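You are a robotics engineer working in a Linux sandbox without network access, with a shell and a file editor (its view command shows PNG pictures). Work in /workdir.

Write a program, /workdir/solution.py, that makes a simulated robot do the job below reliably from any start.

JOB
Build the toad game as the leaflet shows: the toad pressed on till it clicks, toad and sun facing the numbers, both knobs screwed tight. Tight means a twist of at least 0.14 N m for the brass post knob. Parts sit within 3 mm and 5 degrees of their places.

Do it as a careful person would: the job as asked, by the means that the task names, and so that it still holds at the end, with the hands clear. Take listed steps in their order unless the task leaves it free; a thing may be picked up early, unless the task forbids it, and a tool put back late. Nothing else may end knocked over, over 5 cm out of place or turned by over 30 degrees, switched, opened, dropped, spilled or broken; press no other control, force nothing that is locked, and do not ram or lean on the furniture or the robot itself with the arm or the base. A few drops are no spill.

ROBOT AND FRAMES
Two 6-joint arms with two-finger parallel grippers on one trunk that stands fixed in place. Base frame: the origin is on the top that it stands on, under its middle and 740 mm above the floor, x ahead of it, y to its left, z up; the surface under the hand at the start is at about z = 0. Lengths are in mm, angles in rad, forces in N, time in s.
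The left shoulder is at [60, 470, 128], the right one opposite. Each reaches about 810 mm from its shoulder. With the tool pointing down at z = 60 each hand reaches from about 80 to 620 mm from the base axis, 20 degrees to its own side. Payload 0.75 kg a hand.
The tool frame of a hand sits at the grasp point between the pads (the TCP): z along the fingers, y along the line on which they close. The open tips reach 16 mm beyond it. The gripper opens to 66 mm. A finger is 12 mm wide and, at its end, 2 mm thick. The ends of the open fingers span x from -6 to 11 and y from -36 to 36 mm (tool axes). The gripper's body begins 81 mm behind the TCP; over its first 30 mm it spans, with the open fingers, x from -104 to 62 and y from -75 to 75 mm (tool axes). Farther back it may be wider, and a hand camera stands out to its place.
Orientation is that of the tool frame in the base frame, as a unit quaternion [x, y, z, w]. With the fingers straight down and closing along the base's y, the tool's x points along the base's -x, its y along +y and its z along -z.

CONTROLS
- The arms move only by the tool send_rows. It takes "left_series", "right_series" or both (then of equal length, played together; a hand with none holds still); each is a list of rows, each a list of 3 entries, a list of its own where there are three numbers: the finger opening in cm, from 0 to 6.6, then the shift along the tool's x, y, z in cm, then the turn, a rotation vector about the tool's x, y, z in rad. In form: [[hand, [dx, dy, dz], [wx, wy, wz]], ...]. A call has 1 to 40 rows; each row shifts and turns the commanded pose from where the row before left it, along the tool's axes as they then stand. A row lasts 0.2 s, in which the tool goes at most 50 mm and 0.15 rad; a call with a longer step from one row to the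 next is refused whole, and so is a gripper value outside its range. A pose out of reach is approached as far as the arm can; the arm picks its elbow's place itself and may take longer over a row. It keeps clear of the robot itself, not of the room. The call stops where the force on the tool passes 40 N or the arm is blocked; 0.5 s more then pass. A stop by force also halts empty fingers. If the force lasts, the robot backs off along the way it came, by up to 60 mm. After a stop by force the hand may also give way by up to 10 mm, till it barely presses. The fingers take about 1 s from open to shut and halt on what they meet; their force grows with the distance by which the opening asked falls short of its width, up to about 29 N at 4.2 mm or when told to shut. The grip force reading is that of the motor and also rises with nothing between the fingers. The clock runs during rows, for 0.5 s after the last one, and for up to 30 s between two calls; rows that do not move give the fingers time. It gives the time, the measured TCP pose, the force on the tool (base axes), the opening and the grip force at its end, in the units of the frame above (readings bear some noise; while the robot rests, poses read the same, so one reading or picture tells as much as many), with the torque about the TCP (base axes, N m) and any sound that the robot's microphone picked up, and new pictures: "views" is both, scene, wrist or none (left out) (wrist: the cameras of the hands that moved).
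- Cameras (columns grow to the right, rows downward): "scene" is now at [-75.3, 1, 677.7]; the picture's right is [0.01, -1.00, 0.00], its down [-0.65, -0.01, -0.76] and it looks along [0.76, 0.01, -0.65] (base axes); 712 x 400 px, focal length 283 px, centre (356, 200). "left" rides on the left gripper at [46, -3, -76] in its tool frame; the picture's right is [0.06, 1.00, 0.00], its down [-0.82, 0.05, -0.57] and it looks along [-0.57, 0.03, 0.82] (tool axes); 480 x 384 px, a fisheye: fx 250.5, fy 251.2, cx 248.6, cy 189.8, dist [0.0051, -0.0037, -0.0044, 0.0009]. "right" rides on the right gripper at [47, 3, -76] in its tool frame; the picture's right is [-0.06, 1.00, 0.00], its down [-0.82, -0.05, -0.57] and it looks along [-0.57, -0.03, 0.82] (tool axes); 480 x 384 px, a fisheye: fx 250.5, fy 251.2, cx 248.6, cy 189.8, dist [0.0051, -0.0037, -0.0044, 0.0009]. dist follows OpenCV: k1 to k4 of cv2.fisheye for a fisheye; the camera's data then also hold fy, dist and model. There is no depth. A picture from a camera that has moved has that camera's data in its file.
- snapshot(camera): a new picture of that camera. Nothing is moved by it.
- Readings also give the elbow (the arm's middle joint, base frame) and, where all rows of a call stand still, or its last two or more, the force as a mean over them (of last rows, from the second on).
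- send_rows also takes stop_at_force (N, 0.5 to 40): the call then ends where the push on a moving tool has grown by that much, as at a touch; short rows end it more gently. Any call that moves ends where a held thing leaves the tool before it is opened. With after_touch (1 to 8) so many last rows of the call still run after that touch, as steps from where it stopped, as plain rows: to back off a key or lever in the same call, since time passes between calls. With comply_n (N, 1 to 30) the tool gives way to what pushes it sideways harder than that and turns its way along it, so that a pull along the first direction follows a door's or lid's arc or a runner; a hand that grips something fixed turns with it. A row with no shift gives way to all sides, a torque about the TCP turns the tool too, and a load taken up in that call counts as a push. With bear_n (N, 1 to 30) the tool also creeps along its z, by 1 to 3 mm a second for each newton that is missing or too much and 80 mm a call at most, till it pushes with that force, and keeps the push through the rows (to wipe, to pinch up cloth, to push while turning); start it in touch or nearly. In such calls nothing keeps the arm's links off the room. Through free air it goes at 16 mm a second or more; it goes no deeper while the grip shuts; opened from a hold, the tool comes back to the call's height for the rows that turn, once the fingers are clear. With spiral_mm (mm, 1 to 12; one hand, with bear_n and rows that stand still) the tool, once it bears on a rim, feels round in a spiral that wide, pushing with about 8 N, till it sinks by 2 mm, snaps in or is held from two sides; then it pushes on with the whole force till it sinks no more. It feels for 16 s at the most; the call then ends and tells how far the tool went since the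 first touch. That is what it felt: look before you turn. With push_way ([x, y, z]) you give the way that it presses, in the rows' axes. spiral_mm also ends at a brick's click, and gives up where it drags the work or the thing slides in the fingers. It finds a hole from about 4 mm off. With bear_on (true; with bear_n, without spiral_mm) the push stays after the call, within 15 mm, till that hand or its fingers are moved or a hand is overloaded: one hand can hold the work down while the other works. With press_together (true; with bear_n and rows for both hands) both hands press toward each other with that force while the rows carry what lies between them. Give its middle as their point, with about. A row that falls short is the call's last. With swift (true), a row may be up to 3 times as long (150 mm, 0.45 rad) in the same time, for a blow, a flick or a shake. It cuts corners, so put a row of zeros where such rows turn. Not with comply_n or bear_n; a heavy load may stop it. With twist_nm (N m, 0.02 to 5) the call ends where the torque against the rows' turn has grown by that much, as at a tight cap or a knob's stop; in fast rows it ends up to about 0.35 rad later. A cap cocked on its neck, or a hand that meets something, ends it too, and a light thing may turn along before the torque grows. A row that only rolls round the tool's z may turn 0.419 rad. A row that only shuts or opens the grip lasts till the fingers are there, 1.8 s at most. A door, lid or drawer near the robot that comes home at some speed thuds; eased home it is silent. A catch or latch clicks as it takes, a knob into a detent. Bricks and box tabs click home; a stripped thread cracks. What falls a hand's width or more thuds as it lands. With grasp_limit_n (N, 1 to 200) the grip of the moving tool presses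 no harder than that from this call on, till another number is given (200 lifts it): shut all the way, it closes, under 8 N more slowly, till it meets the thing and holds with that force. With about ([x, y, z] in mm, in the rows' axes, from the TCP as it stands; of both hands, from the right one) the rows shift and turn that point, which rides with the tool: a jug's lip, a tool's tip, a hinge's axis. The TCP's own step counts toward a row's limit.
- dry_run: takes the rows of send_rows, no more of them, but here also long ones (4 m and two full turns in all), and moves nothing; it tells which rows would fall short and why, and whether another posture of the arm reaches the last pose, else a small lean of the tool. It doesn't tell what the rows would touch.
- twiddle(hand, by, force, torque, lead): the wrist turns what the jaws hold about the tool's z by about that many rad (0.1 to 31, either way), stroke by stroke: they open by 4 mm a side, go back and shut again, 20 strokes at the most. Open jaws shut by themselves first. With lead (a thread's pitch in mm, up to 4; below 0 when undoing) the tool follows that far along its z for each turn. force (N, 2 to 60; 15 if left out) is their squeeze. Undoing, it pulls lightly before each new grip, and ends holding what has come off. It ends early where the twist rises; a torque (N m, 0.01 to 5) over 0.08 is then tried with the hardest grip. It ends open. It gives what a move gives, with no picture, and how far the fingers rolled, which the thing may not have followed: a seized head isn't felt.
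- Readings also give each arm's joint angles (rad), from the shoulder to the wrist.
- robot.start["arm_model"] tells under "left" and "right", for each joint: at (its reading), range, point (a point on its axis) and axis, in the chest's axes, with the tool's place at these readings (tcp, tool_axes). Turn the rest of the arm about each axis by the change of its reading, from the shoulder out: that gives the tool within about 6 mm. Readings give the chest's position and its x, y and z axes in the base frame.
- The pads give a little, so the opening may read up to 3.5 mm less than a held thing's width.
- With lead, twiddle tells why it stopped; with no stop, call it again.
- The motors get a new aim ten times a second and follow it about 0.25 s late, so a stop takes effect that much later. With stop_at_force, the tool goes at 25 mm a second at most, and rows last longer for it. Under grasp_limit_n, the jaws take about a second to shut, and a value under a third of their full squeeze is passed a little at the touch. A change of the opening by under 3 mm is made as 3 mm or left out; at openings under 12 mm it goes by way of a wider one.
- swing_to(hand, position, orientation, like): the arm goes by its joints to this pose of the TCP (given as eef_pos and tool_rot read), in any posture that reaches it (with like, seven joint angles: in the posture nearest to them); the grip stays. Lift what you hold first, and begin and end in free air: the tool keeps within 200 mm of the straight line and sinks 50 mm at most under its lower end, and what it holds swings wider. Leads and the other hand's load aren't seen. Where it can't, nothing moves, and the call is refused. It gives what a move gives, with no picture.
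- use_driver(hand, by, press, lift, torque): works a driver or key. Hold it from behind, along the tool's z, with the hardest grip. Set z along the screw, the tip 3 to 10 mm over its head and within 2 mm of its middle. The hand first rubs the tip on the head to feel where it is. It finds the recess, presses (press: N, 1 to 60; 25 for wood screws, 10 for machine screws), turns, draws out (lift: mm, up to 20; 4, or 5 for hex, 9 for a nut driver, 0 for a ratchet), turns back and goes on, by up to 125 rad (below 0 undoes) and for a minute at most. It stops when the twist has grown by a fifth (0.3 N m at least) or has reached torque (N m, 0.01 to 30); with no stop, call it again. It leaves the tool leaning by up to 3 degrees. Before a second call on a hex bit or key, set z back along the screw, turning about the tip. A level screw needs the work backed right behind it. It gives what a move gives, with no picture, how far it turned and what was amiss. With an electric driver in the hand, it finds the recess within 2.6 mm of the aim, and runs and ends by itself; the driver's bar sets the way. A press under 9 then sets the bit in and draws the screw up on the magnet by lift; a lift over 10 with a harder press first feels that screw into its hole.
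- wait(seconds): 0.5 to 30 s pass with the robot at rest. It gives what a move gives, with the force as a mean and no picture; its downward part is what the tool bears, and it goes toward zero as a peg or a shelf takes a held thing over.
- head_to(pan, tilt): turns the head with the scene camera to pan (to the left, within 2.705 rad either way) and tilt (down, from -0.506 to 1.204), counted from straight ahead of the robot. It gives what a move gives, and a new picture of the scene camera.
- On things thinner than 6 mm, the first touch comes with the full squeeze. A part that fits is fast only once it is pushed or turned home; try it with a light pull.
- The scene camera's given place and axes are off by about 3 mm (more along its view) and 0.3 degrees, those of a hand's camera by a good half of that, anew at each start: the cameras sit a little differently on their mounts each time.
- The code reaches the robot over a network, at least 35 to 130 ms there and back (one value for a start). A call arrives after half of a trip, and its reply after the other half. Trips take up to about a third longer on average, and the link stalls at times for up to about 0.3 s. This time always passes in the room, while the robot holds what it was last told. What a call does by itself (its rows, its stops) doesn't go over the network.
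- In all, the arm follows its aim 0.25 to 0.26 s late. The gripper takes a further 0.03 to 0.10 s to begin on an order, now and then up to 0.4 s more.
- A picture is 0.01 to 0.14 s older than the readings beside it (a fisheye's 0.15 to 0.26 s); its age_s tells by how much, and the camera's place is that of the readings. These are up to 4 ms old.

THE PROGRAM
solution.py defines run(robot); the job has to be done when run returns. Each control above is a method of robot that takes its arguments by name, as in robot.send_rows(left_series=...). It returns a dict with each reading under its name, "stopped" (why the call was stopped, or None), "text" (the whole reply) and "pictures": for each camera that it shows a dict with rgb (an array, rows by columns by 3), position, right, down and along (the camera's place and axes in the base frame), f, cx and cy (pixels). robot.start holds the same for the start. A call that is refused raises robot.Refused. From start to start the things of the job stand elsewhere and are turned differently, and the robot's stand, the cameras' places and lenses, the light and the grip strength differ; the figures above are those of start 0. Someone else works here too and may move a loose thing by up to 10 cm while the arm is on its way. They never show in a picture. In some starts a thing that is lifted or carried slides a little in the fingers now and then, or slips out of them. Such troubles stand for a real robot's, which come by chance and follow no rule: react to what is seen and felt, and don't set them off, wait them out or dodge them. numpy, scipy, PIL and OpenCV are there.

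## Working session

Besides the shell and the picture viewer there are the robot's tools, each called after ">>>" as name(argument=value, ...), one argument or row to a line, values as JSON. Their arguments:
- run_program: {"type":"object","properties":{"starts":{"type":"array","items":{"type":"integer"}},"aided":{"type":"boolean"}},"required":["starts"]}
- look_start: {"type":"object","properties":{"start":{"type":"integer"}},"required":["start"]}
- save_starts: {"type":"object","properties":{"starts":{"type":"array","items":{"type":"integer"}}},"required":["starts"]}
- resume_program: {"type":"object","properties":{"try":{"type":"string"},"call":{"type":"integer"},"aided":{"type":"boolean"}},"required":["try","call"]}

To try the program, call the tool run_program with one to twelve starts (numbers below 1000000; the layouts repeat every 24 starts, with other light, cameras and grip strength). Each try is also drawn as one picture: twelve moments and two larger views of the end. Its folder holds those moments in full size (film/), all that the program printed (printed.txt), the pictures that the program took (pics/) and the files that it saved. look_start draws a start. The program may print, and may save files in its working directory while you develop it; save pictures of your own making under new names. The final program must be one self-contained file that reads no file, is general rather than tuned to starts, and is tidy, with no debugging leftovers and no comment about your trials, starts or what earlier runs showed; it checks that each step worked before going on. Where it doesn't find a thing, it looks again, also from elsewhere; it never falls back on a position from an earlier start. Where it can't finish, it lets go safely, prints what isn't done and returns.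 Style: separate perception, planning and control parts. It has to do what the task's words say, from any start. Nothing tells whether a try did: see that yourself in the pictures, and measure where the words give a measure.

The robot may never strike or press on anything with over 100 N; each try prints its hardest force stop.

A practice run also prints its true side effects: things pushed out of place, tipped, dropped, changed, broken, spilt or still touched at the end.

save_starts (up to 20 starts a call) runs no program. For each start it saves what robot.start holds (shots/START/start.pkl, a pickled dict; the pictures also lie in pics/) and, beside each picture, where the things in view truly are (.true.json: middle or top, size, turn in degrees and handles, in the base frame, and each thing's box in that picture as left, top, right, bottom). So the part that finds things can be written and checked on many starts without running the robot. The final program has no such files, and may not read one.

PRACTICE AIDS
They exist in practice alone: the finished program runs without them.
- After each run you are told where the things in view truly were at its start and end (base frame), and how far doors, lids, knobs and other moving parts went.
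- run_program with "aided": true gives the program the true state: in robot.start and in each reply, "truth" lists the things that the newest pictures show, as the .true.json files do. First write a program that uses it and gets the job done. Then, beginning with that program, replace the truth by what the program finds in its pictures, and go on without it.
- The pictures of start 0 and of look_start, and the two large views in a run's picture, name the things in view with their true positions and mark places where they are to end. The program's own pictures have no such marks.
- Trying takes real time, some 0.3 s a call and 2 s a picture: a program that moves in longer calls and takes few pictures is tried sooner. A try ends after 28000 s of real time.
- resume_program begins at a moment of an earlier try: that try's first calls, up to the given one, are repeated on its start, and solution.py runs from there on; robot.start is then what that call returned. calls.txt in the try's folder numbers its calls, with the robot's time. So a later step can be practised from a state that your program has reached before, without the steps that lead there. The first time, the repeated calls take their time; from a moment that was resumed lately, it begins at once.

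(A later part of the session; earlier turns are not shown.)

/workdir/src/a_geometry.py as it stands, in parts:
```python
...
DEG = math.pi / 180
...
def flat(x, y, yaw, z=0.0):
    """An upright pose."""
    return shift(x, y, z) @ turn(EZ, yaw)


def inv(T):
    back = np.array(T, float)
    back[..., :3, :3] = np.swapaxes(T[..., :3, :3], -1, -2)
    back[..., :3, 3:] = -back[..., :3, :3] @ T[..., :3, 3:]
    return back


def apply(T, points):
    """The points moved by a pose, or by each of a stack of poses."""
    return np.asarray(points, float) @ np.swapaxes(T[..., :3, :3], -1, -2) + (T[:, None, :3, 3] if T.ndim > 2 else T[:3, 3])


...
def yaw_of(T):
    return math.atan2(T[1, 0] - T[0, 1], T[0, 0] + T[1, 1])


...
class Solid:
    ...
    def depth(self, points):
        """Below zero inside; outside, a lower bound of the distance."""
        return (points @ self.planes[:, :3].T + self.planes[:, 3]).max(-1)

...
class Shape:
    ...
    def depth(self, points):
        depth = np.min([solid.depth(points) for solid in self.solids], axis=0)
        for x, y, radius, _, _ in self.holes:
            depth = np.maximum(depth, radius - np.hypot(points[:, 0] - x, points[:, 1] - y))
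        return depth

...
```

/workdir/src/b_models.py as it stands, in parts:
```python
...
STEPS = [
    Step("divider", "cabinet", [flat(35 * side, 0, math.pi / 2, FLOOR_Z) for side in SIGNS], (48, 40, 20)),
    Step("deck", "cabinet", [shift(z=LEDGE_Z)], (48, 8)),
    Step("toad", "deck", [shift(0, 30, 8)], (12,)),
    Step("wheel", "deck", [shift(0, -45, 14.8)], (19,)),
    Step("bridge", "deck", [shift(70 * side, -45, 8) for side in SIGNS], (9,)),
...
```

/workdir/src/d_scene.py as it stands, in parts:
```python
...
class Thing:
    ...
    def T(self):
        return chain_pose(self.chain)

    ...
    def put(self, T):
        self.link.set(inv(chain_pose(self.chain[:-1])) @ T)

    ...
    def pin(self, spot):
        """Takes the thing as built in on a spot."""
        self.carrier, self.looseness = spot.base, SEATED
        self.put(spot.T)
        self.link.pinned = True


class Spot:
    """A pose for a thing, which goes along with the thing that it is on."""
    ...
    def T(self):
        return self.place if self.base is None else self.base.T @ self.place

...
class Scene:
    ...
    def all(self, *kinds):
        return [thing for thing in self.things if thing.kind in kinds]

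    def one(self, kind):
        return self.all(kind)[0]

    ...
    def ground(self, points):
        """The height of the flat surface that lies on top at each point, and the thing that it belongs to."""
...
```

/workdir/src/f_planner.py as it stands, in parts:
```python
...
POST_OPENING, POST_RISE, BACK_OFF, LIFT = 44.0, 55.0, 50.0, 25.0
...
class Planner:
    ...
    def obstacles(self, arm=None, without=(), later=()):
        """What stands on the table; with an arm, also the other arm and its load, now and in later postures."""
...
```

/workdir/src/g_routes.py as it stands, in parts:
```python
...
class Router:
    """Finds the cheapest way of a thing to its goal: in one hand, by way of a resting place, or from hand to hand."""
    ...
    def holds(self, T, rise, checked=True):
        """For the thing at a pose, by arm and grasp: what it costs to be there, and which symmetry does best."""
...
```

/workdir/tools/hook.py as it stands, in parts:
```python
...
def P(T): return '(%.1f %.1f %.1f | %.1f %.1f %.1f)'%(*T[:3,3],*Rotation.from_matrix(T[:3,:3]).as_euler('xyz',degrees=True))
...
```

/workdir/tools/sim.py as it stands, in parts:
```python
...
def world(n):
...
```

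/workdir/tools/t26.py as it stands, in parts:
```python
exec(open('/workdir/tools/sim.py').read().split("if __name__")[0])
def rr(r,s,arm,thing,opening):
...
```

View /workdir/view/a.png

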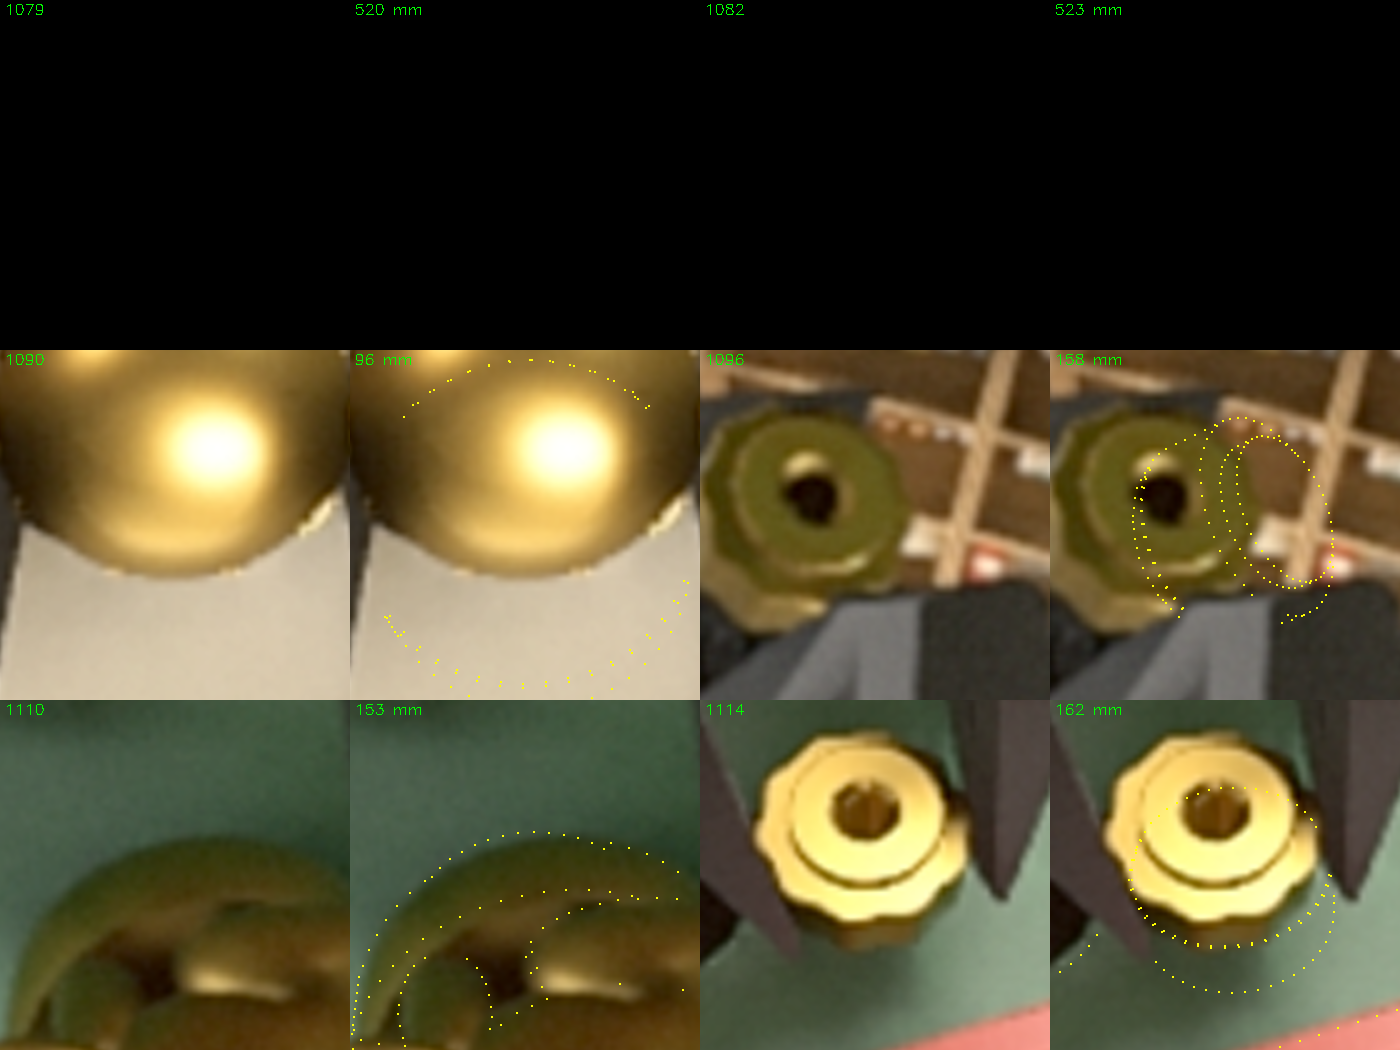

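```bash
cd /workdir; for r in runs/0[3-5]*; do [ -f $r/log.txt ] && grep -h -B3 "is not where it was\.\|was not gripped\|slipped\|left the tool\|thud" $r/log.txt | grep "true\|Trouble\|REPLY" | sed "s|^|$(basename $r) |" | cut -c1-200; done; cat tools/mv.py; sed -n 1,140p src/a_geometry.py
```

```text
033_start0 [937 1377 232] REPLY send_rows stopped in row 2 (right hand): the held thing left the tool; the commanded pose is now the measured one | ["right joints allow a turn about the tool's z of: [
037_start97 [69 181 228] REPLY send_rows stopped in row 30 (right hand): the held thing left the tool; the commanded pose is now the measured one | ["left joints allow a turn about the tool's z of: [3
037_start97 [471 669 958]   true cabinet [444.0, -50.0, 59.0] 88.0 0 [0.0, 117.0] believed (434.2 -48.4 -0.0 | 0.0 -0.0 88.2) [434. -48.  58.]
037_start97 [471 669 958]   true toad [418.0, -49.0, 96.0] 88.0 0 [67.0, 124.0] believed (404.7 -47.1 66.1 | -0.2 -0.1 88.2) [408. -47.  94.]
037_start97 [480 681 974] REPLY send_rows None | ["right joints allow a turn about the tool's z of: [1.92, -4.014]", 'heard: snap']
037_start97 [482 683 978] REPLY send_rows stopped in row 3 (right hand): the held thing left the tool; the commanded pose is now the measured one | ["right joints allow a turn about the tool's z of: [
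039_start106 [564 814 1200]   true bridge [681.0, 349.0, 22.0] -37.0 6 [0.0, 43.0] believed (687.5 364.2 0.4 | -0.3 4.8 -33.4) [689. 363.  19.]
039_start106 [564 814 1200]   true bridge [465.0, 126.0, 84.0] 92.0 0 [66.0, 103.0] believed (467.4 130.8 66.0 | 0.0 0.0 -87.9) [467. 131.  84.]
039_start106 [564 814 1200] PRINT Trouble: the bridge is not where it was.
039_start106 [671 957 1446]   true bridge [465.0, 126.0, 84.0] 92.0 0 [66.0, 103.0] believed (468.8 129.6 66.2 | 0.0 -0.1 -87.7) [469. 130.  84.]
039_start106 [671 957 1446]   true bridge [410.0, 142.0, 73.0] 7.0 94 [65.0, 82.0] believed (408.9 153.3 66.1 | -0.1 0.1 -0.4) [409. 153.  84.]
039_start106 [671 957 1446] PRINT Trouble: the bridge is not where it was.
044_start122 [461 768 970]   true toad [568.0, -274.0, 34.0] 93.0 0 [5.0, 62.0] believed (616.3 -257.9 5.0 | -0.0 -0.0 91.2) [ 619. -258.   33.]
044_start122 [461 768 970] PRINT Trouble: the toad is not where it was.
050_start153 [551 926 1212]   true wheel [447.0, -1.0, 77.0] -46.0 90 [66.0, 88.0] believed (454.0 7.3 74.1 | -0.7 -0.3 135.8) [454.   7.  85.]
050_start153 [551 926 1212] PRINT Trouble: the wheel is not where it was.
051_start154 [580 856 1172]   true bridge [683.0, 349.0, 22.0] -38.0 6 [0.0, 43.0] believed (687.7 358.1 5.0 | 0.0 0.0 -28.2) [688. 358.  23.]
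051_start154 [580 856 1172]   true bridge [647.0, 270.0, 23.0] 83.0 0 [5.0, 42.0] believed (651.0 274.4 5.0 | -0.0 0.0 -96.7) [651. 274.  23.]
051_start154 [580 856 1172] PRINT Trouble: the bridge is not where it was.
051_start154 [746 1045 1512]   true sun board [428.0, 356.0, 58.0] 83.0 8 [5.0, 110.0] believed (425.2 359.9 5.0 | 0.0 -0.0 84.7) [425. 360.  58.]
051_start154 [746 1045 1512] PRINT Trouble: the sun board is not where it was.
051_start154 [769 1105 1583] PRINT Trouble: the sun board slipped out of the left hand.
051_start154 [770 1106 1584] REPLY send_rows stopped in row 1 (left hand): the held thing left the tool; the commanded pose is now the measured one | ["left joints allow a turn about the tool's z of: 
051_start154 [1037 1502 2150] REPLY send_rows None | ["left joints allow a turn about the tool's z of: [5.585, -0.349]", 'heard: thud']
051_start160 [525 748 1042]   true toad [592.0, -153.0, 34.0] 84.0 0 [5.0, 62.0] believed (621.0 -168.9 5.0 | -0.0 0.0 85.8) [ 624. -169.   33.]
051_start160 [525 748 1042] PRINT Trouble: the toad is not where it was.
052_start161 [531 849 1196]   true wheel [597.0, -294.0, 16.0] 81.0 0 [5.0, 27.0] believed (594.9 -363.5 5.0 | 0.0 0.0 -99.4) [ 595. -363.   16.]
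052_start161 [531 849 1196] PRINT Trouble: the wheel is not where it was.
052_start161 [651 1009 1469]   true bridge [673.0, 312.0, 22.0] 34.0 6 [0.0, 43.0] believed (674.2 324.4 5.0 | 0.0 -0.0 48.5) [674. 324.  23.]
052_start161 [651 1009 1469]   true bridge [484.0, 23.0, 84.0] 91.0 0 [66.0, 103.0] believed (479.6 19.6 66.0 | 0.0 0.0 -89.1) [480.  20.  84.]
052_start161 [651 1009 1469] PRINT Trouble: the bridge is not where it was.
052_start162 [471 674 933]   true toad [585.0, -256.0, 34.0] 100.0 0 [5.0, 62.0] believed (585.1 -186.7 5.0 | 0.0 0.0 101.7) [ 588. -186.   33.]
052_start162 [471 674 933] PRINT Trouble: the toad is not where it was.
052_start167 [593 871 1143]   true bridge [635.0, 207.0, 23.0] 87.0 0 [5.0, 42.0] believed (627.2 204.8 1.9 | 5.0 3.0 -93.9) [626. 204.  20.]
052_start167 [593 871 1143]   true bridge [677.0, 340.0, 22.0] -63.0 6 [0.0, 43.0] believed (677.2 346.4 1.7 | -0.9 5.1 -60.7) [678. 345.  20.]
052_start167 [593 871 1143] PRINT Trouble: the bridge is not where it was.
052_start170 [514 825 1131]   true wheel [547.0, -571.0, 11.0] 6.0 0 [0.0, 22.0] believed (533.8 -494.5 0.0 | 0.0 -0.0 179.5) [ 534. -495.   11.]
052_start170 [514 825 1131] PRINT Trouble: the wheel is not where it was.
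052_start170 [526 856 1160]   true wheel [547.0, -571.0, 11.0] 6.0 0 [0.0, 22.0] believed (551.0 -572.9 -0.0 | -0.0 0.0 -174.1) [ 551. -573.   11.]
052_start170 [526 856 1160] PRINT Trouble: the wheel is not where it was.
052_start170 [544 894 1203]   true wheel [547.0, -571.0, 11.0] 6.0 0 [0.0, 22.0] believed (550.4 -572.8 -0.0 | 0.0 -0.0 4.9) [ 550. -573.   11.]
052_start170 [544 894 1203] PRINT Trouble: the wheel is not where it was.
052_start180 [1067 1531 2285]   true knob [335.0, 137.0, 115.0] 121.0 0 [106.0, 125.0] believed (332.4 141.6 106.0 | 0.0 0.0 14.1) [332. 142. 115.]
052_start180 [1067 1531 2285]   true knob [469.0, -498.0, 9.0] 17.0 0 [0.0, 19.0] believed (530.4 -446.3 0.8 | -0.3 3.2 -0.4) [ 531. -446.   10.]
052_start180 [1067 1531 2285] PRINT Trouble: the knob is not where it was.
import glob
for _f in sorted(glob.glob('/workdir/src/*.py'))+['/workdir/tools/hook.py']: exec(compile(open(_f).read(),_f,'exec'))
def tool_of(st,h): return pose(Rotation.from_quat(st[h+'_tool_rot']).as_matrix(),st[h+'_eef_pos'])
def onplane(pic,T,px,axis,val):
    r=pic.rays(px)@T[:3,:3].T; t=(val-T[axis,3])/r[...,axis]; return T[:3,3]+t[...,None]*r
def gridded(pic,s=2,roi=None,gamma=0.5,step=20):
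    x0,y0,w,h=roi or (0,0,pic.width,pic.height)
    im=(255*(pic.rgb[y0:y0+h,x0:x0+w,::-1]/255.)**gamma).astype(np.uint8); im=cv2.resize(im,None,fx=s,fy=s,interpolation=cv2.INTER_CUBIC)
    for x in range(-(-x0//step)*step,x0+w,step):
        cv2.putText(im,str(x),(int((x-x0+.5)*s)-10,10),0,0.33,(0,255,255),1)
        for y in range(-(-y0//step)*step,y0+h,step): cv2.circle(im,(int((x-x0+.5)*s),int((y-y0+.5)*s)),1,(0,0,255),-1)
    for y in range(-(-y0//step)*step,y0+h,step): cv2.putText(im,str(y),(0,int((y-y0+.5)*s)+4),0,0.33,(0,255,255),1)
    return im
def rectify(v,T,a,b,axes='xz',at=0.0,s=4,gamma=.7,step=10):
    A,B=np.meshgrid(np.arange(a[0],a[1],1/s),np.arange(b[1],b[0],-1/s)); Q=np.full(A.shape+(3,),float(at)); Q[...,'xyz'.index(axes[0])]=A; Q[...,'xyz'.index(axes[1])]=B
    im=cv2.remap(v.picture.rgb[:,:,::-1].copy(),v.pixels(apply(T,Q)).astype(np.float32),None,cv2.INTER_CUBIC); im=(255*(im/255.)**gamma).astype(np.uint8)
    for x in range(int(np.ceil(a[0]/step))*step,a[1],step):
        for y in range(int(np.ceil(b[0]/step))*step,b[1],step): cv2.circle(im,(int((x-a[0])*s),int((b[1]-y)*s)),2 if x%(5*step)==0 and y%(5*step)==0 else 1,(255,0,0) if x==0 or y==0 else (0,255,0),-1)
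    return im
def zoom(v,thing,size=110,s=3,gamma=.75,lines=True,items=None):
    u=v.pixels(thing.middle if hasattr(thing,'middle') else thing)
    return draw(v,s,gamma,(u[0]-size/2,u[1]-size/2,size,size),(items or [thing]) if lines else [])
def truth_poses(things):
    out=[]
    for t in things:
        k=KN.get(t['name']) or ('board tray' if t['centre'][1]>0 else 'deck tray'); sh=SHAPES[k]; c=t['centre']
        T=flat(c[0],c[1],t['yaw']*DEG,t['foot_top_z'][0])@shift(-sh.centre[0],-sh.centre[1])
        out.append((k,T,t['tilt']))
    return out
def layout(s):
    th={}
    for n in (s%24,s%24+24):
      for f in glob.glob(f'/workdir/shots/{n}/pics/000_*.true.json'):
        for t in json.load(open(f))['things']:
            if not any(k[0]==t['name'] and norm(np.subtract(k[1],t['centre']))<4 for k in th): th[(t['name'],tuple(t['centre']))]=t
    out=truth_poses(th.values()); ks=[o[0] for o in out]; get=lambda k:[o[1] for o in out if o[0]==k][0]
    if 'board tray' not in ks: out.append(('board tray',get('sun board')@shift(0,-122,-5),0))
    if 'deck tray' not in ks: out.append(('deck tray',get('deck')@shift(0,-50,-23),0))
    if 'leaflet' not in ks: out.append(('leaflet',flat(200,0,90*DEG),0))
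    return out
class Fake:
    Refused=Exception
    def __init__(s,n): s.start=pickle.load(open(f'/workdir/shots/{n}/start.pkl','rb'))
    def snapshot(s,camera): return s.start
def bundle(pairs,free,build,Pm,names,spreads,sd=2.0):
    from scipy.spatial import cKDTree
    col={l:6*k for k,l in enumerate(free)}; n=6*len(free); N=n+len(names); P0=dict(Pm)
    stiff=np.concatenate([np.r_[np.broadcast_to(mm,3),np.broadcast_to(dg,3)*DEG] for mm,dg in free.values()])**-2.0
    for sp in spreads:
        sh=build(Pm); Dp=[]
        for k in names:
            Q=dict(Pm); Q[k]+=0.01; s2=build(Q); d,j=cKDTree(s2.point).query(sh.point); dd=(s2.point[j]-sh.point)/0.01; dd[d>0.05]=0; Dp.append(dd)
        Dp=np.array(Dp); H=np.diag(np.r_[stiff,np.full(len(names),sd**-2)]); g=np.r_[stiff*np.concatenate([step_between(l.T,l.home) for l in free]),[(P0[k]-Pm[k])/sd**2 for k in names]]; ee=[]
        for v,it,tag in pairs:
            if tag: it.shape=sh
        for v,it,tag in pairs:
            m=EdgeMatch(v,it)
            if not len(m.points): continue
            m.seek(math.ceil(2.5*sp)); miss,share,local=m.residuals(sp); cam=v.T
            pull=np.einsum('ni,nij->nj',m.normal,v.picture.slopes(local))@cam[:3,:3].T
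            Jm=np.zeros((len(miss),N)); link_slopes(it.chain,1,apply(cam,local),pull,col,Jm); link_slopes(v.chain,-1,apply(cam,local),pull,col,Jm)
            if tag: Jm[:,n:]=np.einsum('knj,nj->nk',Dp[:,m.index],pull@it.T[:3,:3]); ee.append(support([m]))
            W=Jm.T*(share*m.extent/(10*sp**2)); H+=W@Jm; g+=W@miss
        C=np.linalg.inv(H); st=C@g
        for l,k in col.items(): l.T=l.T@step_pose(st[k:k+6])
        for k,d in zip(names,st[n:]): Pm[k]+=float(d)
    sh=build(Pm)
    for v,it,tag in pairs:
        if tag: it.shape=sh
    print('support %.2f'%np.mean(ee),' '.join('%s=%.2f(%.2f)'%(k,Pm[k],s) for k,s in zip(names,np.sqrt(np.diag(C)[n:]))))
import collections
import copy
import functools
import itertools
import math

import cv2
import numpy as np
from scipy import ndimage
from scipy.spatial import ConvexHull
from scipy.spatial.distance import cdist
from scipy.spatial.transform import Rotation


class Trouble(Exception):
    """Something did not work as planned."""


# =============================================================================
# GEOMETRY: poses are 4 x 4 matrices, lengths are mm, angles rad
# =============================================================================
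DEG = math.pi / 180
EX, EY, EZ = np.eye(3)


def unit(v):
    v = np.asarray(v, float)
    return v / np.maximum(np.linalg.norm(v, axis=-1, keepdims=True), 1e-12)


def norm(v):
    return float(np.linalg.norm(v))


def wrap(angle, period=2 * math.pi):
    return (angle + period / 2) % period - period / 2


def pose(rotation=None, position=None):
    T = np.eye(4)
    if rotation is not None:
        T[:3, :3] = rotation
    if position is not None:
        T[:3, 3] = position
    return T


def shift(x=0.0, y=0.0, z=0.0):
    return pose(position=(x, y, z))


def rotation(vector):
    return cv2.Rodrigues(np.asarray(vector, float).reshape(3, 1))[0]


def rotvec(R):
    return Rotation.from_matrix(R[:3, :3]).as_rotvec()


def turn(axis, angle):
    """The pose that turns about a unit axis; a stack of them for a row of angles."""
    angle, cross = np.asarray(angle, float)[..., None, None], np.zeros((4, 4))
    cross[:3, :3] = np.cross(np.eye(3), axis)
    return np.eye(4) + np.sin(angle) * cross + (1 - np.cos(angle)) * (cross @ cross)


def slide(axis, distance):
    """The pose that shifts along an axis; a stack of them for a row of distances."""
    return np.eye(4) + np.asarray(distance, float)[..., None, None] * (pose(position=axis) - np.eye(4))


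def combos(*factors):
    """All products of one pose from each factor, which is a pose or a stack of them."""
    poses = np.eye(4)[None]
    for factor in factors:
        poses = (poses[:, None] @ np.reshape(factor, (1, -1, 4, 4))).reshape(-1, 4, 4)
    return poses


def span(low, high, step):
    return np.arange(low, high + step / 100, step)


def turns(axis, step_deg, low_deg=0, high_deg=359):
    return turn(axis, span(low_deg, high_deg, step_deg) * DEG)


def flat(x, y, yaw, z=0.0):
    """An upright pose."""
    return shift(x, y, z) @ turn(EZ, yaw)


def inv(T):
    back = np.array(T, float)
    back[..., :3, :3] = np.swapaxes(T[..., :3, :3], -1, -2)
    back[..., :3, 3:] = -back[..., :3, :3] @ T[..., :3, 3:]
    return back


def apply(T, points):
    """The points moved by a pose, or by each of a stack of poses."""
    return np.asarray(points, float) @ np.swapaxes(T[..., :3, :3], -1, -2) + (T[:, None, :3, 3] if T.ndim > 2 else T[:3, 3])


def moved(T, vector):
    """T shifted along the axes of the frame that it is given in."""
    return pose(position=vector) @ T


def yaw_of(T):
    return math.atan2(T[1, 0] - T[0, 1], T[0, 0] + T[1, 1])


def tilt_of(T):
    return math.acos(np.clip(T[2, 2], -1, 1))


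def step_pose(step):
    """The pose of a small step: three shifts, then a rotation vector."""
    return pose(rotation(step[3:]), step[:3])


def step_between(A, B):
    """The step, in the axes of A, that leads from A to B."""
    D = inv(A) @ B
    return np.r_[D[:3, 3], rotvec(D)]


def blend(A, B, share):
    return A @ step_pose(step_between(A, B) * share)


def gap_between(A, B):
    step = step_between(A, B)
    return norm(step[:3]), norm(step[3:])


class Solid:
    """A convex body, given by its corners in the frame `place`, in which its bounding box is taken too."""
```

```bash
cd /workdir; sed -n 140,300p src/a_geometry.py; sed -n 55,149p src/e_kinematics.py; cat tools/sim.py
```

```text
    def __init__(self, corners, colour, place=np.eye(4), edges=True):
        low, high = np.min(corners, axis=0), np.max(corners, axis=0)
        self.box_pose, self.box_half = place @ pose(position=(low + high) / 2), (high - low) / 2
        self.corners = apply(place, corners)
        self.colour, self.has_edges = colour, edges
        self.hull = ConvexHull(self.corners)
        _, first = np.unique(self.hull.equations.round(4) + 0.0, axis=0, return_index=True)
        self.planes = self.hull.equations[first]
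        self.centre = (self.corners.min(0) + self.corners.max(0)) / 2
        self.radius = np.linalg.norm(self.corners - self.centre, axis=1).max()

    def depth(self, points):
        """Below zero inside; outside, a lower bound of the distance."""
        return (points @ self.planes[:, :3].T + self.planes[:, 3]).max(-1)

    def creases(self):
        """Each edge as its two ends and the normals of its two faces."""
        hull = self.hull
        for i, others in enumerate(hull.neighbors):
            for k, j in enumerate(others):
                a, b = hull.equations[i, :3], hull.equations[j, :3]
                if i < j and a @ b < 0.9999:
                    p, q = self.corners[np.delete(hull.simplices[i], k)]
                    yield p, q, a, b

    def skin(self, spacing):
        """Points spread evenly over the faces, with their normals."""
        a, b, c = self.corners[self.hull.simplices].transpose(1, 0, 2)
        area = np.cumsum(np.linalg.norm(np.cross(b - a, c - a), axis=1) / 2)
        k = np.arange(int(area[-1] / spacing ** 2) + 1)
        face = np.searchsorted(area, (k + 0.5) / len(k) * area[-1])
        u, v = np.sqrt((0.5 + k * 0.7548777) % 1)[:, None], ((0.5 + k * 0.5698403) % 1)[:, None]
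        return (1 - u) * a[face] + u * (1 - v) * b[face] + u * v * c[face], self.hull.equations[face, :3]

    def crossing(self, eye, rays):
        """Where the rays eye + t * ray enter and leave."""
        slope = rays @ self.planes[:, :3].T
        height = eye @ self.planes[:, :3].T + self.planes[:, 3]
        t = -height / np.where(np.abs(slope) < 1e-9, 1e-9, slope)
        entering = slope <= -1e-9
        return np.where(entering, t, -np.inf).max(1), np.where(entering, np.inf, t).min(1)


def box(xs, ys, zs, colour, **options):
    return Solid(list(itertools.product(xs, ys, zs)), colour, **options)


def prism(outline, ys, colour, **options):
    """A convex outline in x and z, drawn out along y."""
    return Solid([(x, y, z) for x, z in outline for y in ys], colour, **options)


def ring(radius, sides):
    angles = np.arange(sides) * 2 * math.pi / sides
    return radius * np.c_[np.cos(angles), np.sin(angles)]


def lathe(profile, colour, place=np.eye(4), sides=24, stretch=1.0, **options):
    """A convex body of revolution about z; the profile lists radius and height."""
    corners = [(x, y, z) for radius, z in profile for x, y in ring(radius, sides)]
    return Solid(np.multiply(corners, stretch), colour, place, **options)


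def ellipsoid(radii, colour, place):
    profile = [(math.cos(a), math.sin(a)) for a in np.linspace(-1.35, 1.35, 8)]
    return lathe(profile, colour, place, sides=16, stretch=np.multiply(radii, 1.012))


class Shape:
    """A thing made of convex solids, with the points that vision and planning work on.

    Edge points have a direction and two face normals; a soft edge shows only as an outline.
    Holes are round and go through along z: x, y, radius, bottom, top.
    Marks are the points that have to come to their places; the corners of the footprint if none are given.
    """

    def __init__(self, solids, spacing=2.0, holes=(), symmetries=(), marks=None):
        self.solids, self.holes, self.spacing = solids, holes, spacing
        self.symmetries = [np.eye(4), *symmetries]
        self.corners = np.vstack([solid.corners for solid in solids])
        self.low, self.high = self.corners.min(0), self.corners.max(0)
        self.centre = (self.low + self.high) / 2
        self.radius = np.linalg.norm(self.corners - self.centre, axis=1).max()
        self.marks = np.array(marks or list(itertools.product(*zip(self.low[:2], self.high[:2]), [0])), float)
        self.box_poses = np.array([solid.box_pose for solid in solids])
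        self.box_halves = np.array([solid.box_half for solid in solids])
        self._sample_edges()
        self._sample_skin()

    def depth(self, points):
        depth = np.min([solid.depth(points) for solid in self.solids], axis=0)
        for x, y, radius, _, _ in self.holes:
            depth = np.maximum(depth, radius - np.hypot(points[:, 0] - x, points[:, 1] - y))
        return depth

    def _sample_edges(self):
        rows = [np.zeros((0, 13))]
        for solid in self.solids:
            for p, q, a, b in solid.creases() if solid.has_edges else ():
                count = max(1, round(norm(q - p) / self.spacing))
                along = (np.arange(count)[:, None] + 0.5) / count
                rest = np.r_[unit(q - p), a, b, norm(q - p) / count]
                rows.append(np.c_[p + along * (q - p), np.tile(rest, (count, 1))])
        rows = np.vstack(rows)
        point, a, b = rows[:, :3], rows[:, 6:9], rows[:, 9:12]
        across = unit(a - b)
        beside_a, beside_b = (self.depth(point + 0.1 * n + 0.2 * side * across) < 0 for n, side in ((a, 1), (b, -1)))
        beyond = self.depth(point + 0.15 * unit(a + b)) < 0
        free = ~beside_a & ~beside_b & ~beyond
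        inner = beyond & (beside_a != beside_b)
        rows[inner & beside_a, 6:9] = rows[inner & beside_a, 9:12]
        rows[inner & beside_b, 9:12] = rows[inner & beside_b, 6:9]
        soft = np.sum(a * b, axis=1) > math.cos(35 * DEG)
        rows = np.c_[rows, soft & free][free | inner]
        for x, y, radius, _, top in self.holes:
            out = np.c_[ring(1, round(6.3 * radius / self.spacing)), np.zeros(round(6.3 * radius / self.spacing))]
            rest = np.tile([self.spacing, 0], (len(out), 1))
            rows = np.vstack([rows, np.c_[out * radius + (x, y, top), np.cross(EZ, out), np.tile(EZ, (len(out), 1)), -out, rest]])
        self.point, self.direction, self.normal_a, self.normal_b = (rows[:, k:k + 3] for k in (0, 3, 6, 9))
        self.length, self.soft = rows[:, 12], rows[:, 13] > 0

    def _sample_skin(self):
        parts = [(*solid.skin(2 * self.spacing), solid.colour) for solid in self.solids]
        points, normals = np.vstack([p[0] for p in parts]), np.vstack([p[1] for p in parts])
        colours = np.concatenate([[p[2]] * len(p[0]) for p in parts])
        outer = (self.depth(points + 0.2 * normals) > 0) & (self.depth(points - 0.2 * normals) < 0)
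        self.skin, self.skin_normal, self.skin_colour = points[outer], normals[outer], colours[outer]

    def stances(self):
        """The turns that bring it from upright into each way in which it can lie at rest."""
        planes = ConvexHull(self.corners).equations
        heights, downs = -(planes[:, :3] @ self.skin.mean(0) + planes[:, 3]), [-EZ]
        for height, down in sorted(zip(heights, planes[:, :3]), key=lambda pair: pair[0]):
            steady = np.all(height * (planes[:, :3] @ down) < heights + 1e-3)
            if steady and max(S[:3, :3] @ down @ other for S in self.symmetries for other in downs) < math.cos(18 * DEG):
                downs.append(down)
        return np.array([turn(unit(np.cross(down + 1e-6, -EZ)), math.acos(np.clip(-down[2], -1, 1))) for down in downs])

    def laid(self, turns):
        """Poses with these turns in which it touches z = 0, with its middle over the origin."""
        offsets = np.c_[apply(turns, [self.centre])[:, 0, :2], apply(turns, self.corners)[..., 2].min(1)]
        return np.array([moved(T, -offset) for T, offset in zip(turns, offsets)])

    def hit(self, eye, rays):
        """The least t at which each ray eye + t * ray meets the shape; inf where it misses."""
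        nearest = np.full(len(rays), np.inf)
        ways = unit(rays)

        def passing(body, index):
            offset = body.centre - eye
            return index[offset @ offset - np.maximum(ways[index] @ offset, 0) ** 2 < body.radius ** 2]

        close = passing(self, np.arange(len(rays)))
        for solid in self.solids if len(close) else ():
            near = passing(solid, close)
            if len(near):
                enter, leave = solid.crossing(eye, rays[near])
                met = (enter < leave) & (leave > 0)
                nearest[near[met]] = np.minimum(nearest[near[met]], enter[met])
        return nearest
    def __init__(self, placed, balls=None):
        self.groups = [(inv(T), shape, inv(shape.box_poses)) for shape, T in placed]
        self.balls = balls

    def gaps(self, centres, radii, table=0.0):
        """The free space round each ball, told up to FAR; the table is taken to be at a height."""
        points, radii = centres.reshape(-1, 3), np.broadcast_to(radii, centres.shape[:-1]).ravel()
        gaps = np.minimum(points[:, 2] - table - radii, self.FAR)
        for back, shape, box_backs in self.groups:
            local = apply(back, points)
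            outside = np.maximum(np.maximum(shape.low - local, local - shape.high), 0)
            near = np.flatnonzero(np.linalg.norm(outside, axis=1) - radii < gaps)
            if len(near):
                beyond = np.abs(apply(box_backs, local[near])) - shape.box_halves[:, None]
                distance = np.linalg.norm(np.maximum(beyond, 0), axis=2) + np.minimum(beyond.max(2), 0)
                gaps[near] = np.minimum(gaps[near], distance.min(0) - radii[near])
        if self.balls is not None:
            gaps = np.minimum(gaps, (cdist(points, self.balls[:, :3]) - self.balls[:, 3]).min(1) - radii)
        return gaps.reshape(centres.shape[:-1])

    def floor(self, points):
        """The height of the highest surface over or under each point."""
        heights = np.zeros(len(points))
        for back, shape, _ in self.groups:
            tops, down = apply(back, np.c_[points[:, :2], np.full(len(points), 400.0)]), -back[None, :3, 2]
            for solid in shape.solids:
                near = np.flatnonzero(np.linalg.norm(np.cross(tops - solid.centre, down), axis=1) < solid.radius)
                enter, leave = solid.crossing(tops[near], down)
                local, met = tops[near] + enter[:, None] * down, enter < leave
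                for x, y, radius, _, _ in shape.holes:
                    met &= np.hypot(local[:, 0] - x, local[:, 1] - y) > radius
                heights[near[met]] = np.maximum(heights[near[met]], 400 - enter[met])
        return heights

    def clearance(self, figure, qs):
        """The least free space round the figure in each posture; -inf for one that is nan or has the wrist over the shoulder."""
        qs = np.atleast_2d(qs)
        least = np.full(len(qs), -np.inf)
        valid = np.flatnonzero(np.isfinite(qs).all(1) & (Linkage.outreach(qs) > 70))
        for k in range(0, len(valid), 64):
            batch = valid[k:k + 64]
            least[batch] = self.gaps(figure.centres(qs[batch]), figure.radii).min(1)
        return least


def joint_distance(a, b):
    """About how far the arm's farthest point travels between two postures."""
    return np.linalg.norm((a - b) * JOINT_WEIGHT, axis=-1)


def joint_line(a, b, spacing=10.0):
    return np.linspace(a, b, math.ceil(joint_distance(a, b) / spacing) + 2)


def plan_path(figure, obstacles, start, goal, margin=16.0, rounds=400):
    """Postures from start to goal between which straight joint moves are free; None if none are found.

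    The margin fades in from what the two ends have themselves.
    """
    at_start, at_goal = np.minimum(obstacles.clearance(figure, np.array([start, goal])) - 1.0, margin)

    def free(a, b):
        line = joint_line(a, b)
        needed = np.minimum(margin, np.minimum(at_start + 0.12 * joint_distance(line, start), at_goal + 0.12 * joint_distance(line, goal)))
        return all(np.all(obstacles.clearance(figure, line[k::step]) >= needed[k::step]) for k, step in ((2, 4), (0, 4), (1, 2)))

    def raised(q):
        postures = figure.linkage.joints(np.array([moved(figure.linkage.tool(q), h * EZ) for h in (40, 80, 130)]))
        return [p for p in (*postures, q - (0, 0.12, 0, 0, 0, 0), q - (0, 0.3, 0, 0, 0, 0)) if np.isfinite(p).all()]

    if free(start, goal):
        return [start, goal]
    random = np.random.default_rng(0)
    trees = [[[start]], [[goal]]]
    seeds = [q for pair in itertools.zip_longest(raised(start), raised(goal)) for q in pair if q is not None]
    for k in range(rounds):
        spread = np.array([0.3, 0.25, 0.3, 0.4, 0.3, 0.5]) * (1 + k / 100)
        sample = start + random.random() * (goal - start) + spread * random.normal(size=6) - (0, 0.25, 0, 0, 0, 0)
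        sample = seeds[k] if k < len(seeds) else np.clip(sample, JOINT_LOW, JOINT_HIGH)
        if obstacles.clearance(figure, sample)[0] < min(margin, max(at_start, at_goal)):
            continue
        branches = []
        for tree in trees:
            nearest = sorted(tree, key=lambda branch: joint_distance(branch[-1], sample))[:2]
            branches.append(next((branch + [sample] for branch in nearest if free(branch[-1], sample)), None))
            tree += [branches[-1]] if branches[-1] else []
        if all(branches):
            path, k = branches[0] + branches[1][-2::-1], 0
            while k < len(path) - 2:
                if free(path[k], path[k + 2]):
                    del path[k + 1]
                else:
                    k += 1
            return path
    return None
# kinematic stand-in for the robot: tests planning and control flow without vision
exec(open('/workdir/tools/mv.py').read())
class Kin:
    class Refused(Exception): pass
    def __init__(s,n):
        s.start=pickle.load(open(f'/workdir/shots/{n}/start.pkl','rb')); s.sides=('left','right'); s.t=0; s.n=0; s.pics=0
        s.L={h:Linkage(np.add(s.start['chest position'],s.start['arm_model'][h]['point'][1])) for h in s.sides}
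        s.cmd={h:tool_of(s.start,h) for h in s.sides}; s.q={h:s.L[h].joints(s.cmd[h],False) for h in s.sides}; s.w={h:66.0 for h in s.sides}; s.width={h:23.8 for h in s.sides}; s.twist=0; s.turns=0
    def go(s,h):
        q=s.L[h].joints(s.cmd[h],False); a=Arm.__new__(Arm); a.linkage=s.L[h]; a.bias=0; sag,fr=a.lags(q); q=q+sag; s.q[h]=np.clip(s.q[h],q-fr,q+fr)
        if np.any(s.q[h]<JOINT_LOW-0.12) or np.any(s.q[h]>JOINT_HIGH+0.12): s.bad.add('%s %s'%(h,np.round(s.q[h],1)))
    bad=set()
    def reply(s,text='',stopped=None):
        r=dict(text=text,stopped=stopped,t=s.t); s.n+=1
        for h in s.sides:
            T=s.L[h].tool(s.q[h]); r.update({h+'_eef_pos':T[:3,3],h+'_tool_rot':Rotation.from_matrix(T[:3,:3]).as_quat(),h+'_grip_width':s.w[h],h+'_force':[0,0,0],h+'_ft_torque':-s.twist*T[:3,2]})
        return r
    def wait(s,seconds): s.t+=seconds; return s.reply()
    def head_to(s,**k): return s.reply()
    def swing_to(s,hand,position,orientation,like): s.cmd[hand]=pose(Rotation.from_quat(orientation).as_matrix(),position); s.go(hand); s.t+=1; return s.reply()
    def send_rows(s,left_series=None,right_series=None,**k):
        for h,rows in zip(s.sides,(left_series,right_series)):
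            for w,d,r in rows or ():
                assert norm(d)<=5 and norm(r)<=(0.15 if norm(d)+norm(r[:2])>0 else 0.419) and 0<=w<=6.6,(w,d,r)
                s.cmd[h]=s.cmd[h]@step_pose(np.r_[np.multiply(d,10),r]); s.go(h); s.w[h]=10*w if w else s.width[h]
        s.t+=0.5+0.2*len(left_series or right_series); stop=None
        if 'twist_nm' in k:
            s.turns+=1
            if s.turns%10 in (9,0): stop='twist'; s.twist=0.3
        return s.reply('heard: snap' if 'bear_n' in k else '',stop)
def world(n):
    R=Kin(n); st=Station(R,Scene()); J=Job(st,Planner(st.scene,st.arms)); DEV['J']=J; R.bad=set()
    J.scene.things=[Thing(k,T) for k,T,tilt in layout(n)]
    for t in J.scene.things:
        if t.kind not in FURNITURE+('leaflet',):
            o=[u for u in J.scene.all('board tray','deck tray') if np.all(np.abs(apply(inv(u.T),t.middle)[:2])<(127,147))]
            if o: t.pass_to(o[0],SETTLED)
    J.parts=J.scene.all(*[s.kind for s in STEPS]); J.site=J.planner.work_site()
    for s in STEPS: J.open_places[s.kind]=J.open_places[s.kind][:len(J.scene.all(s.kind))]
    return J,R
def _look(s,arm=None):
    s.robot.pics+=1; s.robot.t+=1; arm=arm or s.arms[0]
    return View(arm.picture,arm.chain+[arm.mount],[t.as_now() for t in s.scene.things],arm.blind(),arm.free)
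Station.look=_look; Scene.refine=lambda *a,**k:[]; Scene.evidence=staticmethod(lambda *a:(0.9,0.9)); Scene.locate=lambda *a,**k:(0.9,0.9); Scene.find_near=lambda *a:True
wrap_method(Fitter,'take',before=lambda s,th,hold:s.station.robot.width.update({hold.arm.side:hold.grasp.width}))
wrap_method(Fastener,'stroke',lambda r,s,arm,k,spot,gently:k.put(spot.T@shift(z=1)))
wrap_method(Fitter,'check_seat',before=lambda s,th,spot:th.put(spot.T))
RNG=np.random.default_rng(int(os.environ.get('SEED',0)))
def _jolt(r,s,th,hold):
    g=th.carrier.link; g.set(g.T@step_pose(RNG.normal(size=6)*np.r_[1.2,0.2,1.5,0.5*DEG,(3 if th.kind in SMALL else 1.5)*DEG,0.5*DEG]))
wrap_method(Fitter,'take',_jolt)
OUT=[]
def note(x): OUT.append(x); V and builtins.print('   ',x,flush=True)
V=False; G['print']=lambda *a:note('!!'+' '.join(map(str,a)))
wrap_method(Planner,'next_pull',lambda r,s,goal:note('pull%d/c%.0f'%(len(r[0]),s.crowding(r[0]).max())))
wrap_method(Fitter,'take',before=lambda s,th,hold:note('%s:%s%s'%(th.kind[:4],hold.arm.side[0].upper(),'h' if th.held else '')+(' '+G2(hold.grasp)+P(th.T) if V else '')))
wrap_method(Fitter,'observe',lambda r,s,*a,**k:len(r)<1+k.get('count',2) and note('views%d'%len(r)))
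wrap_method(Fastener,'screw',lambda r,s,k,spot:0)
wrap_method(Planner,'roll_room',lambda r,s,arm,*a:min(r[0]+r[1],9)<4 and note('room%.1f'%(r[0]+r[1])))
Job.ATTEMPTS=2
def whole(n,only=None):
    J,R=world(n); OUT.clear(); t0=time.time()
    try:
        J.persist(J.set_cabinet)
        for step in STEPS if only is None else ():
            J.take_step(step)
        J.clear_hands()
    except Trouble as e: note('STOP')
    builtins.print(n,np.round(J.site[:2,3]),' '.join(OUT),'| calls',R.n+R.pics,'pics',R.pics,'t %.0f cpu %.0f'%(R.t,time.time()-t0),list(R.bad)[:3] or '',flush=True)
    return J
if __name__=='__main__':
    V='v' in sys.argv
    for n in [int(a) for a in sys.argv[1:] if a.isdigit()]: whole(n,'drag' if 'drag' in sys.argv else None)
```

```bash
cd /workdir; cat > tools/mc.py <<'E'
# Monte Carlo: a small thing is moved by up to 10 cm; is there still a way?
src=open('/workdir/tools/sim.py').read().split("if __name__")[0]; exec(src)
def staged(n,kind):
    J,R=world(n); sc=J.scene; sc.one('cabinet').put(J.site)
    for st in STEPS:
        if st.kind==kind: break
        for t,p in zip(sc.all(st.kind),st.places):
            b=sc.one(st.base); t.pin(Spot(b,b.T@p))
    return J,st
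def gap_to_others(J,th):
    ob=J.planner.obstacles(without=[th]); p=apply(th.T,th.shape.skin); p=p[p[:,2]>th.T[2,3]+1.5]
    return min(t.shape.depth(apply(inv(t.T),p)).min() for t in J.scene.things if t is not th)
def jiggle(J,th,rng,mingap=1.0):
    T0=th.T
    for _ in range(200):
        a=rng.uniform(0,2*math.pi); d=rng.uniform(30,100); p=T0[:2,3]+d*np.array([math.cos(a),math.sin(a)])
        z=J.scene.ground(np.array([[*p,0]]))[0][0]
        th.put(flat(*p,yaw_of(T0)+rng.normal()*8*DEG,z))
        if z<10 and abs(p[1])<590 and p[0]<745 and gap_to_others(J,th)>mingap: return True
    th.put(T0); return False
if __name__=='__main__':
    rng=np.random.default_rng(int(sys.argv[1])); N=int(sys.argv[2]); bad=[]
    for kind in sys.argv[3:]:
        c=collections.Counter()
        for i in range(N):
            n=int(rng.integers(24)); J,st=staged(n,kind); ths=J.scene.all(kind)
            if not ths: continue
            th=ths[rng.integers(len(ths))]
            if not jiggle(J,th,rng): continue
            r=Router(J.planner,th,J.scene.one(st.base).T@st.places[-1],st.lips[0]); s=(r.holds(th.T,LIFT)[0]+r.takes).min()
            c['n']+=1; c['inf']+=s==np.inf; c['>10']+=10<s<np.inf
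            if s==np.inf:
                p=apply(th.T,th.shape.skin); p=p[p[:,2]>th.T[2,3]+1.5]
                near=sorted((round(t.shape.depth(apply(inv(t.T),p)).min(),1).item(),t.kind) for t in J.scene.things if t is not th)[:2]
                free=(Router.holds(r,th.T,LIFT,False)[0]).min()<np.inf
                builtins.print('  ',kind,n,P(th.T),near,'' if free else 'OUT OF REACH',flush=True)
        builtins.print(kind,dict(c),flush=True)
E
(timeout 560 python3 tools/mc.py 1 120 toad wheel > /tmp/mc1.txt 2>&1 &  timeout 560 python3 tools/mc.py 2 120 knob bridge > /tmp/mc2.txt 2>&1; wait); cat /tmp/mc1.txt /tmp/mc2.txt; sed -n 1,55p src/e_kinematics.py | tail -5; grep -n "def shape_balls" -A22 src/*.py | cut -d- -f3- | head -60
```

```text
   toad 1 (646.9 -182.6 0.0 | 0.0 0.0 86.0) [(6.8, 'deck tray'), (70.7, 'wheel')] 
   toad 23 (632.2 -190.0 0.0 | 0.0 0.0 96.1) [(2.5, 'deck tray'), (69.7, 'cabinet')] 
   toad 6 (617.3 -72.1 0.0 | 0.0 0.0 75.0) [(13.7, 'deck tray'), (54.8, 'cabinet')] 
   toad 12 (599.0 -118.9 0.0 | 0.0 0.0 104.0) [(14.6, 'deck tray'), (36.4, 'cabinet')] 
   toad 9 (726.8 -164.0 0.0 | 0.0 0.0 82.3) [(6.4, 'deck tray'), (42.7, 'wheel')] OUT OF REACH
   toad 20 (589.6 -122.7 0.0 | 0.0 0.0 91.3) [(13.6, 'deck tray'), (27.0, 'cabinet')] 
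   toad 15 (583.0 -68.7 0.0 | 0.0 0.0 90.4) [(20.4, 'cabinet'), (23.8, 'deck tray')] 
   toad 18 (632.5 -102.4 0.0 | 0.0 0.0 97.3) [(4.6, 'deck tray'), (70.0, 'cabinet')] 
   toad 12 (630.0 -137.7 0.0 | 0.0 0.0 89.7) [(7.1, 'deck tray'), (67.2, 'wheel')] 
   toad 22 (589.2 -180.3 0.0 | 0.0 0.0 96.2) [(11.3, 'deck tray'), (26.7, 'cabinet')] 
   toad 23 (531.2 -248.3 5.0 | 0.0 0.0 92.3) [(1.7, 'deck tray'), (42.5, 'side board')] 
   toad 20 (538.0 -198.0 5.0 | 0.0 0.0 94.5) [(1.7, 'deck tray'), (37.0, 'side board')] 
   toad 18 (591.5 -100.3 0.0 | 0.0 0.0 91.2) [(7.1, 'deck tray'), (29.0, 'cabinet')] 
   toad 7 (608.0 -113.2 0.0 | 0.0 0.0 91.0) [(15.2, 'deck tray'), (45.5, 'cabinet')] 
   toad 8 (601.5 -172.5 0.0 | 0.0 0.0 83.9) [(15.0, 'deck tray'), (39.0, 'cabinet')] 
   toad 9 (731.2 -173.4 0.0 | 0.0 0.0 86.2) [(11.2, 'deck tray'), (42.4, 'wheel')] OUT OF REACH
   toad 5 (604.1 -65.7 0.0 | 0.0 0.0 96.7) [(18.9, 'deck tray'), (41.6, 'cabinet')] 
   toad 7 (539.0 -184.4 5.0 | 0.0 0.0 80.9) [(1.7, 'deck tray'), (30.9, 'side board')] 
   toad 19 (519.0 -244.6 5.0 | 0.0 0.0 81.3) [(1.7, 'deck tray'), (31.3, 'side board')] 
   toad 1 (641.2 -281.1 5.0 | 0.0 0.0 96.7) [(1.7, 'deck tray'), (6.8, 'wheel')] 
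   toad 9 (724.6 -176.0 0.0 | 0.0 0.0 84.3) [(4.8, 'deck tray'), (37.9, 'wheel')] OUT OF REACH
   toad 16 (627.4 -66.0 0.0 | 0.0 0.0 90.6) [(20.2, 'deck tray'), (64.9, 'cabinet')] 
   toad 20 (587.6 -130.3 0.0 | 0.0 0.0 100.4) [(10.3, 'deck tray'), (25.0, 'cabinet')] 
   toad 22 (577.8 -250.1 5.0 | 0.0 0.0 82.2) [(1.7, 'deck tray'), (40.5, 'wheel')] 
toad {'n': 120, 'inf': np.int64(24), '>10': np.int64(0)}
   wheel 23 (565.1 -381.0 5.0 | 0.0 0.0 77.5) [(1.5, 'deck tray'), (15.2, 'knob')] 
   wheel 4 (687.7 -326.7 0.0 | 0.0 0.0 -86.3) [(6.4, 'deck tray'), (67.3, 'knob')] 
   wheel 0 (653.8 -320.7 0.0 | 0.0 0.0 86.6) [(9.9, 'deck tray'), (81.1, 'knob')] 
   wheel 14 (470.6 -339.9 5.0 | 0.0 0.0 7.8) [(1.5, 'deck tray'), (39.8, 'side board')] 
   wheel 23 (686.3 -338.6 0.0 | 0.0 0.0 95.6) [(5.0, 'deck tray'), (95.8, 'knob')] 
   wheel 9 (587.4 -214.2 5.0 | 0.0 0.0 79.7) [(1.5, 'deck tray'), (115.6, 'side board')] 
wheel {'n': 116, 'inf': np.int64(6), '>10': np.int64(0)}
knob {'n': 120, 'inf': np.int64(0), '>10': np.int64(0)}
bridge {'n': 120, 'inf': np.int64(0), '>10': np.int64(1)}
class Obstacles:
    """The table, shapes at poses as their boxes, and balls."""
    FAR = 40.0

    def __init__(self, placed, balls=None):
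src/e_kinematics.py:25:def shape_balls(shape):
    """Points of a shape's skin and edges, far enough apart to be few."""
    points = np.vstack([shape.corners, shape.point, shape.skin])
    _, first = np.unique(np.round(points / max(7.0, shape.radius / 7)), axis=0, return_index=True)
    return np.c_[points[first], np.zeros(len(first))]


class Figure:
    """An arm as balls: links and body with a safety margin, fingers at an opening, and what they hold."""
    LINK_MARGIN, BODY_MARGIN = 8.0, 3.0

    def __init__(self, linkage, opening, load=None, grip=None):
        self.linkage = linkage
        hand = [BODY_BALLS + (0, 0, 0, self.BODY_MARGIN), finger_balls(opening)]
        if load is not None:
            balls = shape_balls(load)
            hand.append(np.c_[apply(grip, balls[:, :3]), balls[:, 3]])
        margin = (0, 0, 0, self.LINK_MARGIN)
        self.groups = {1: UPPER_BALLS + margin, 2: FOREARM_BALLS + margin, 6: np.vstack(hand)}
        self.radii = np.concatenate([balls[:, 3] for balls in self.groups.values()])

    def centres(self, q):
        frames = self.linkage.frames(q)
```

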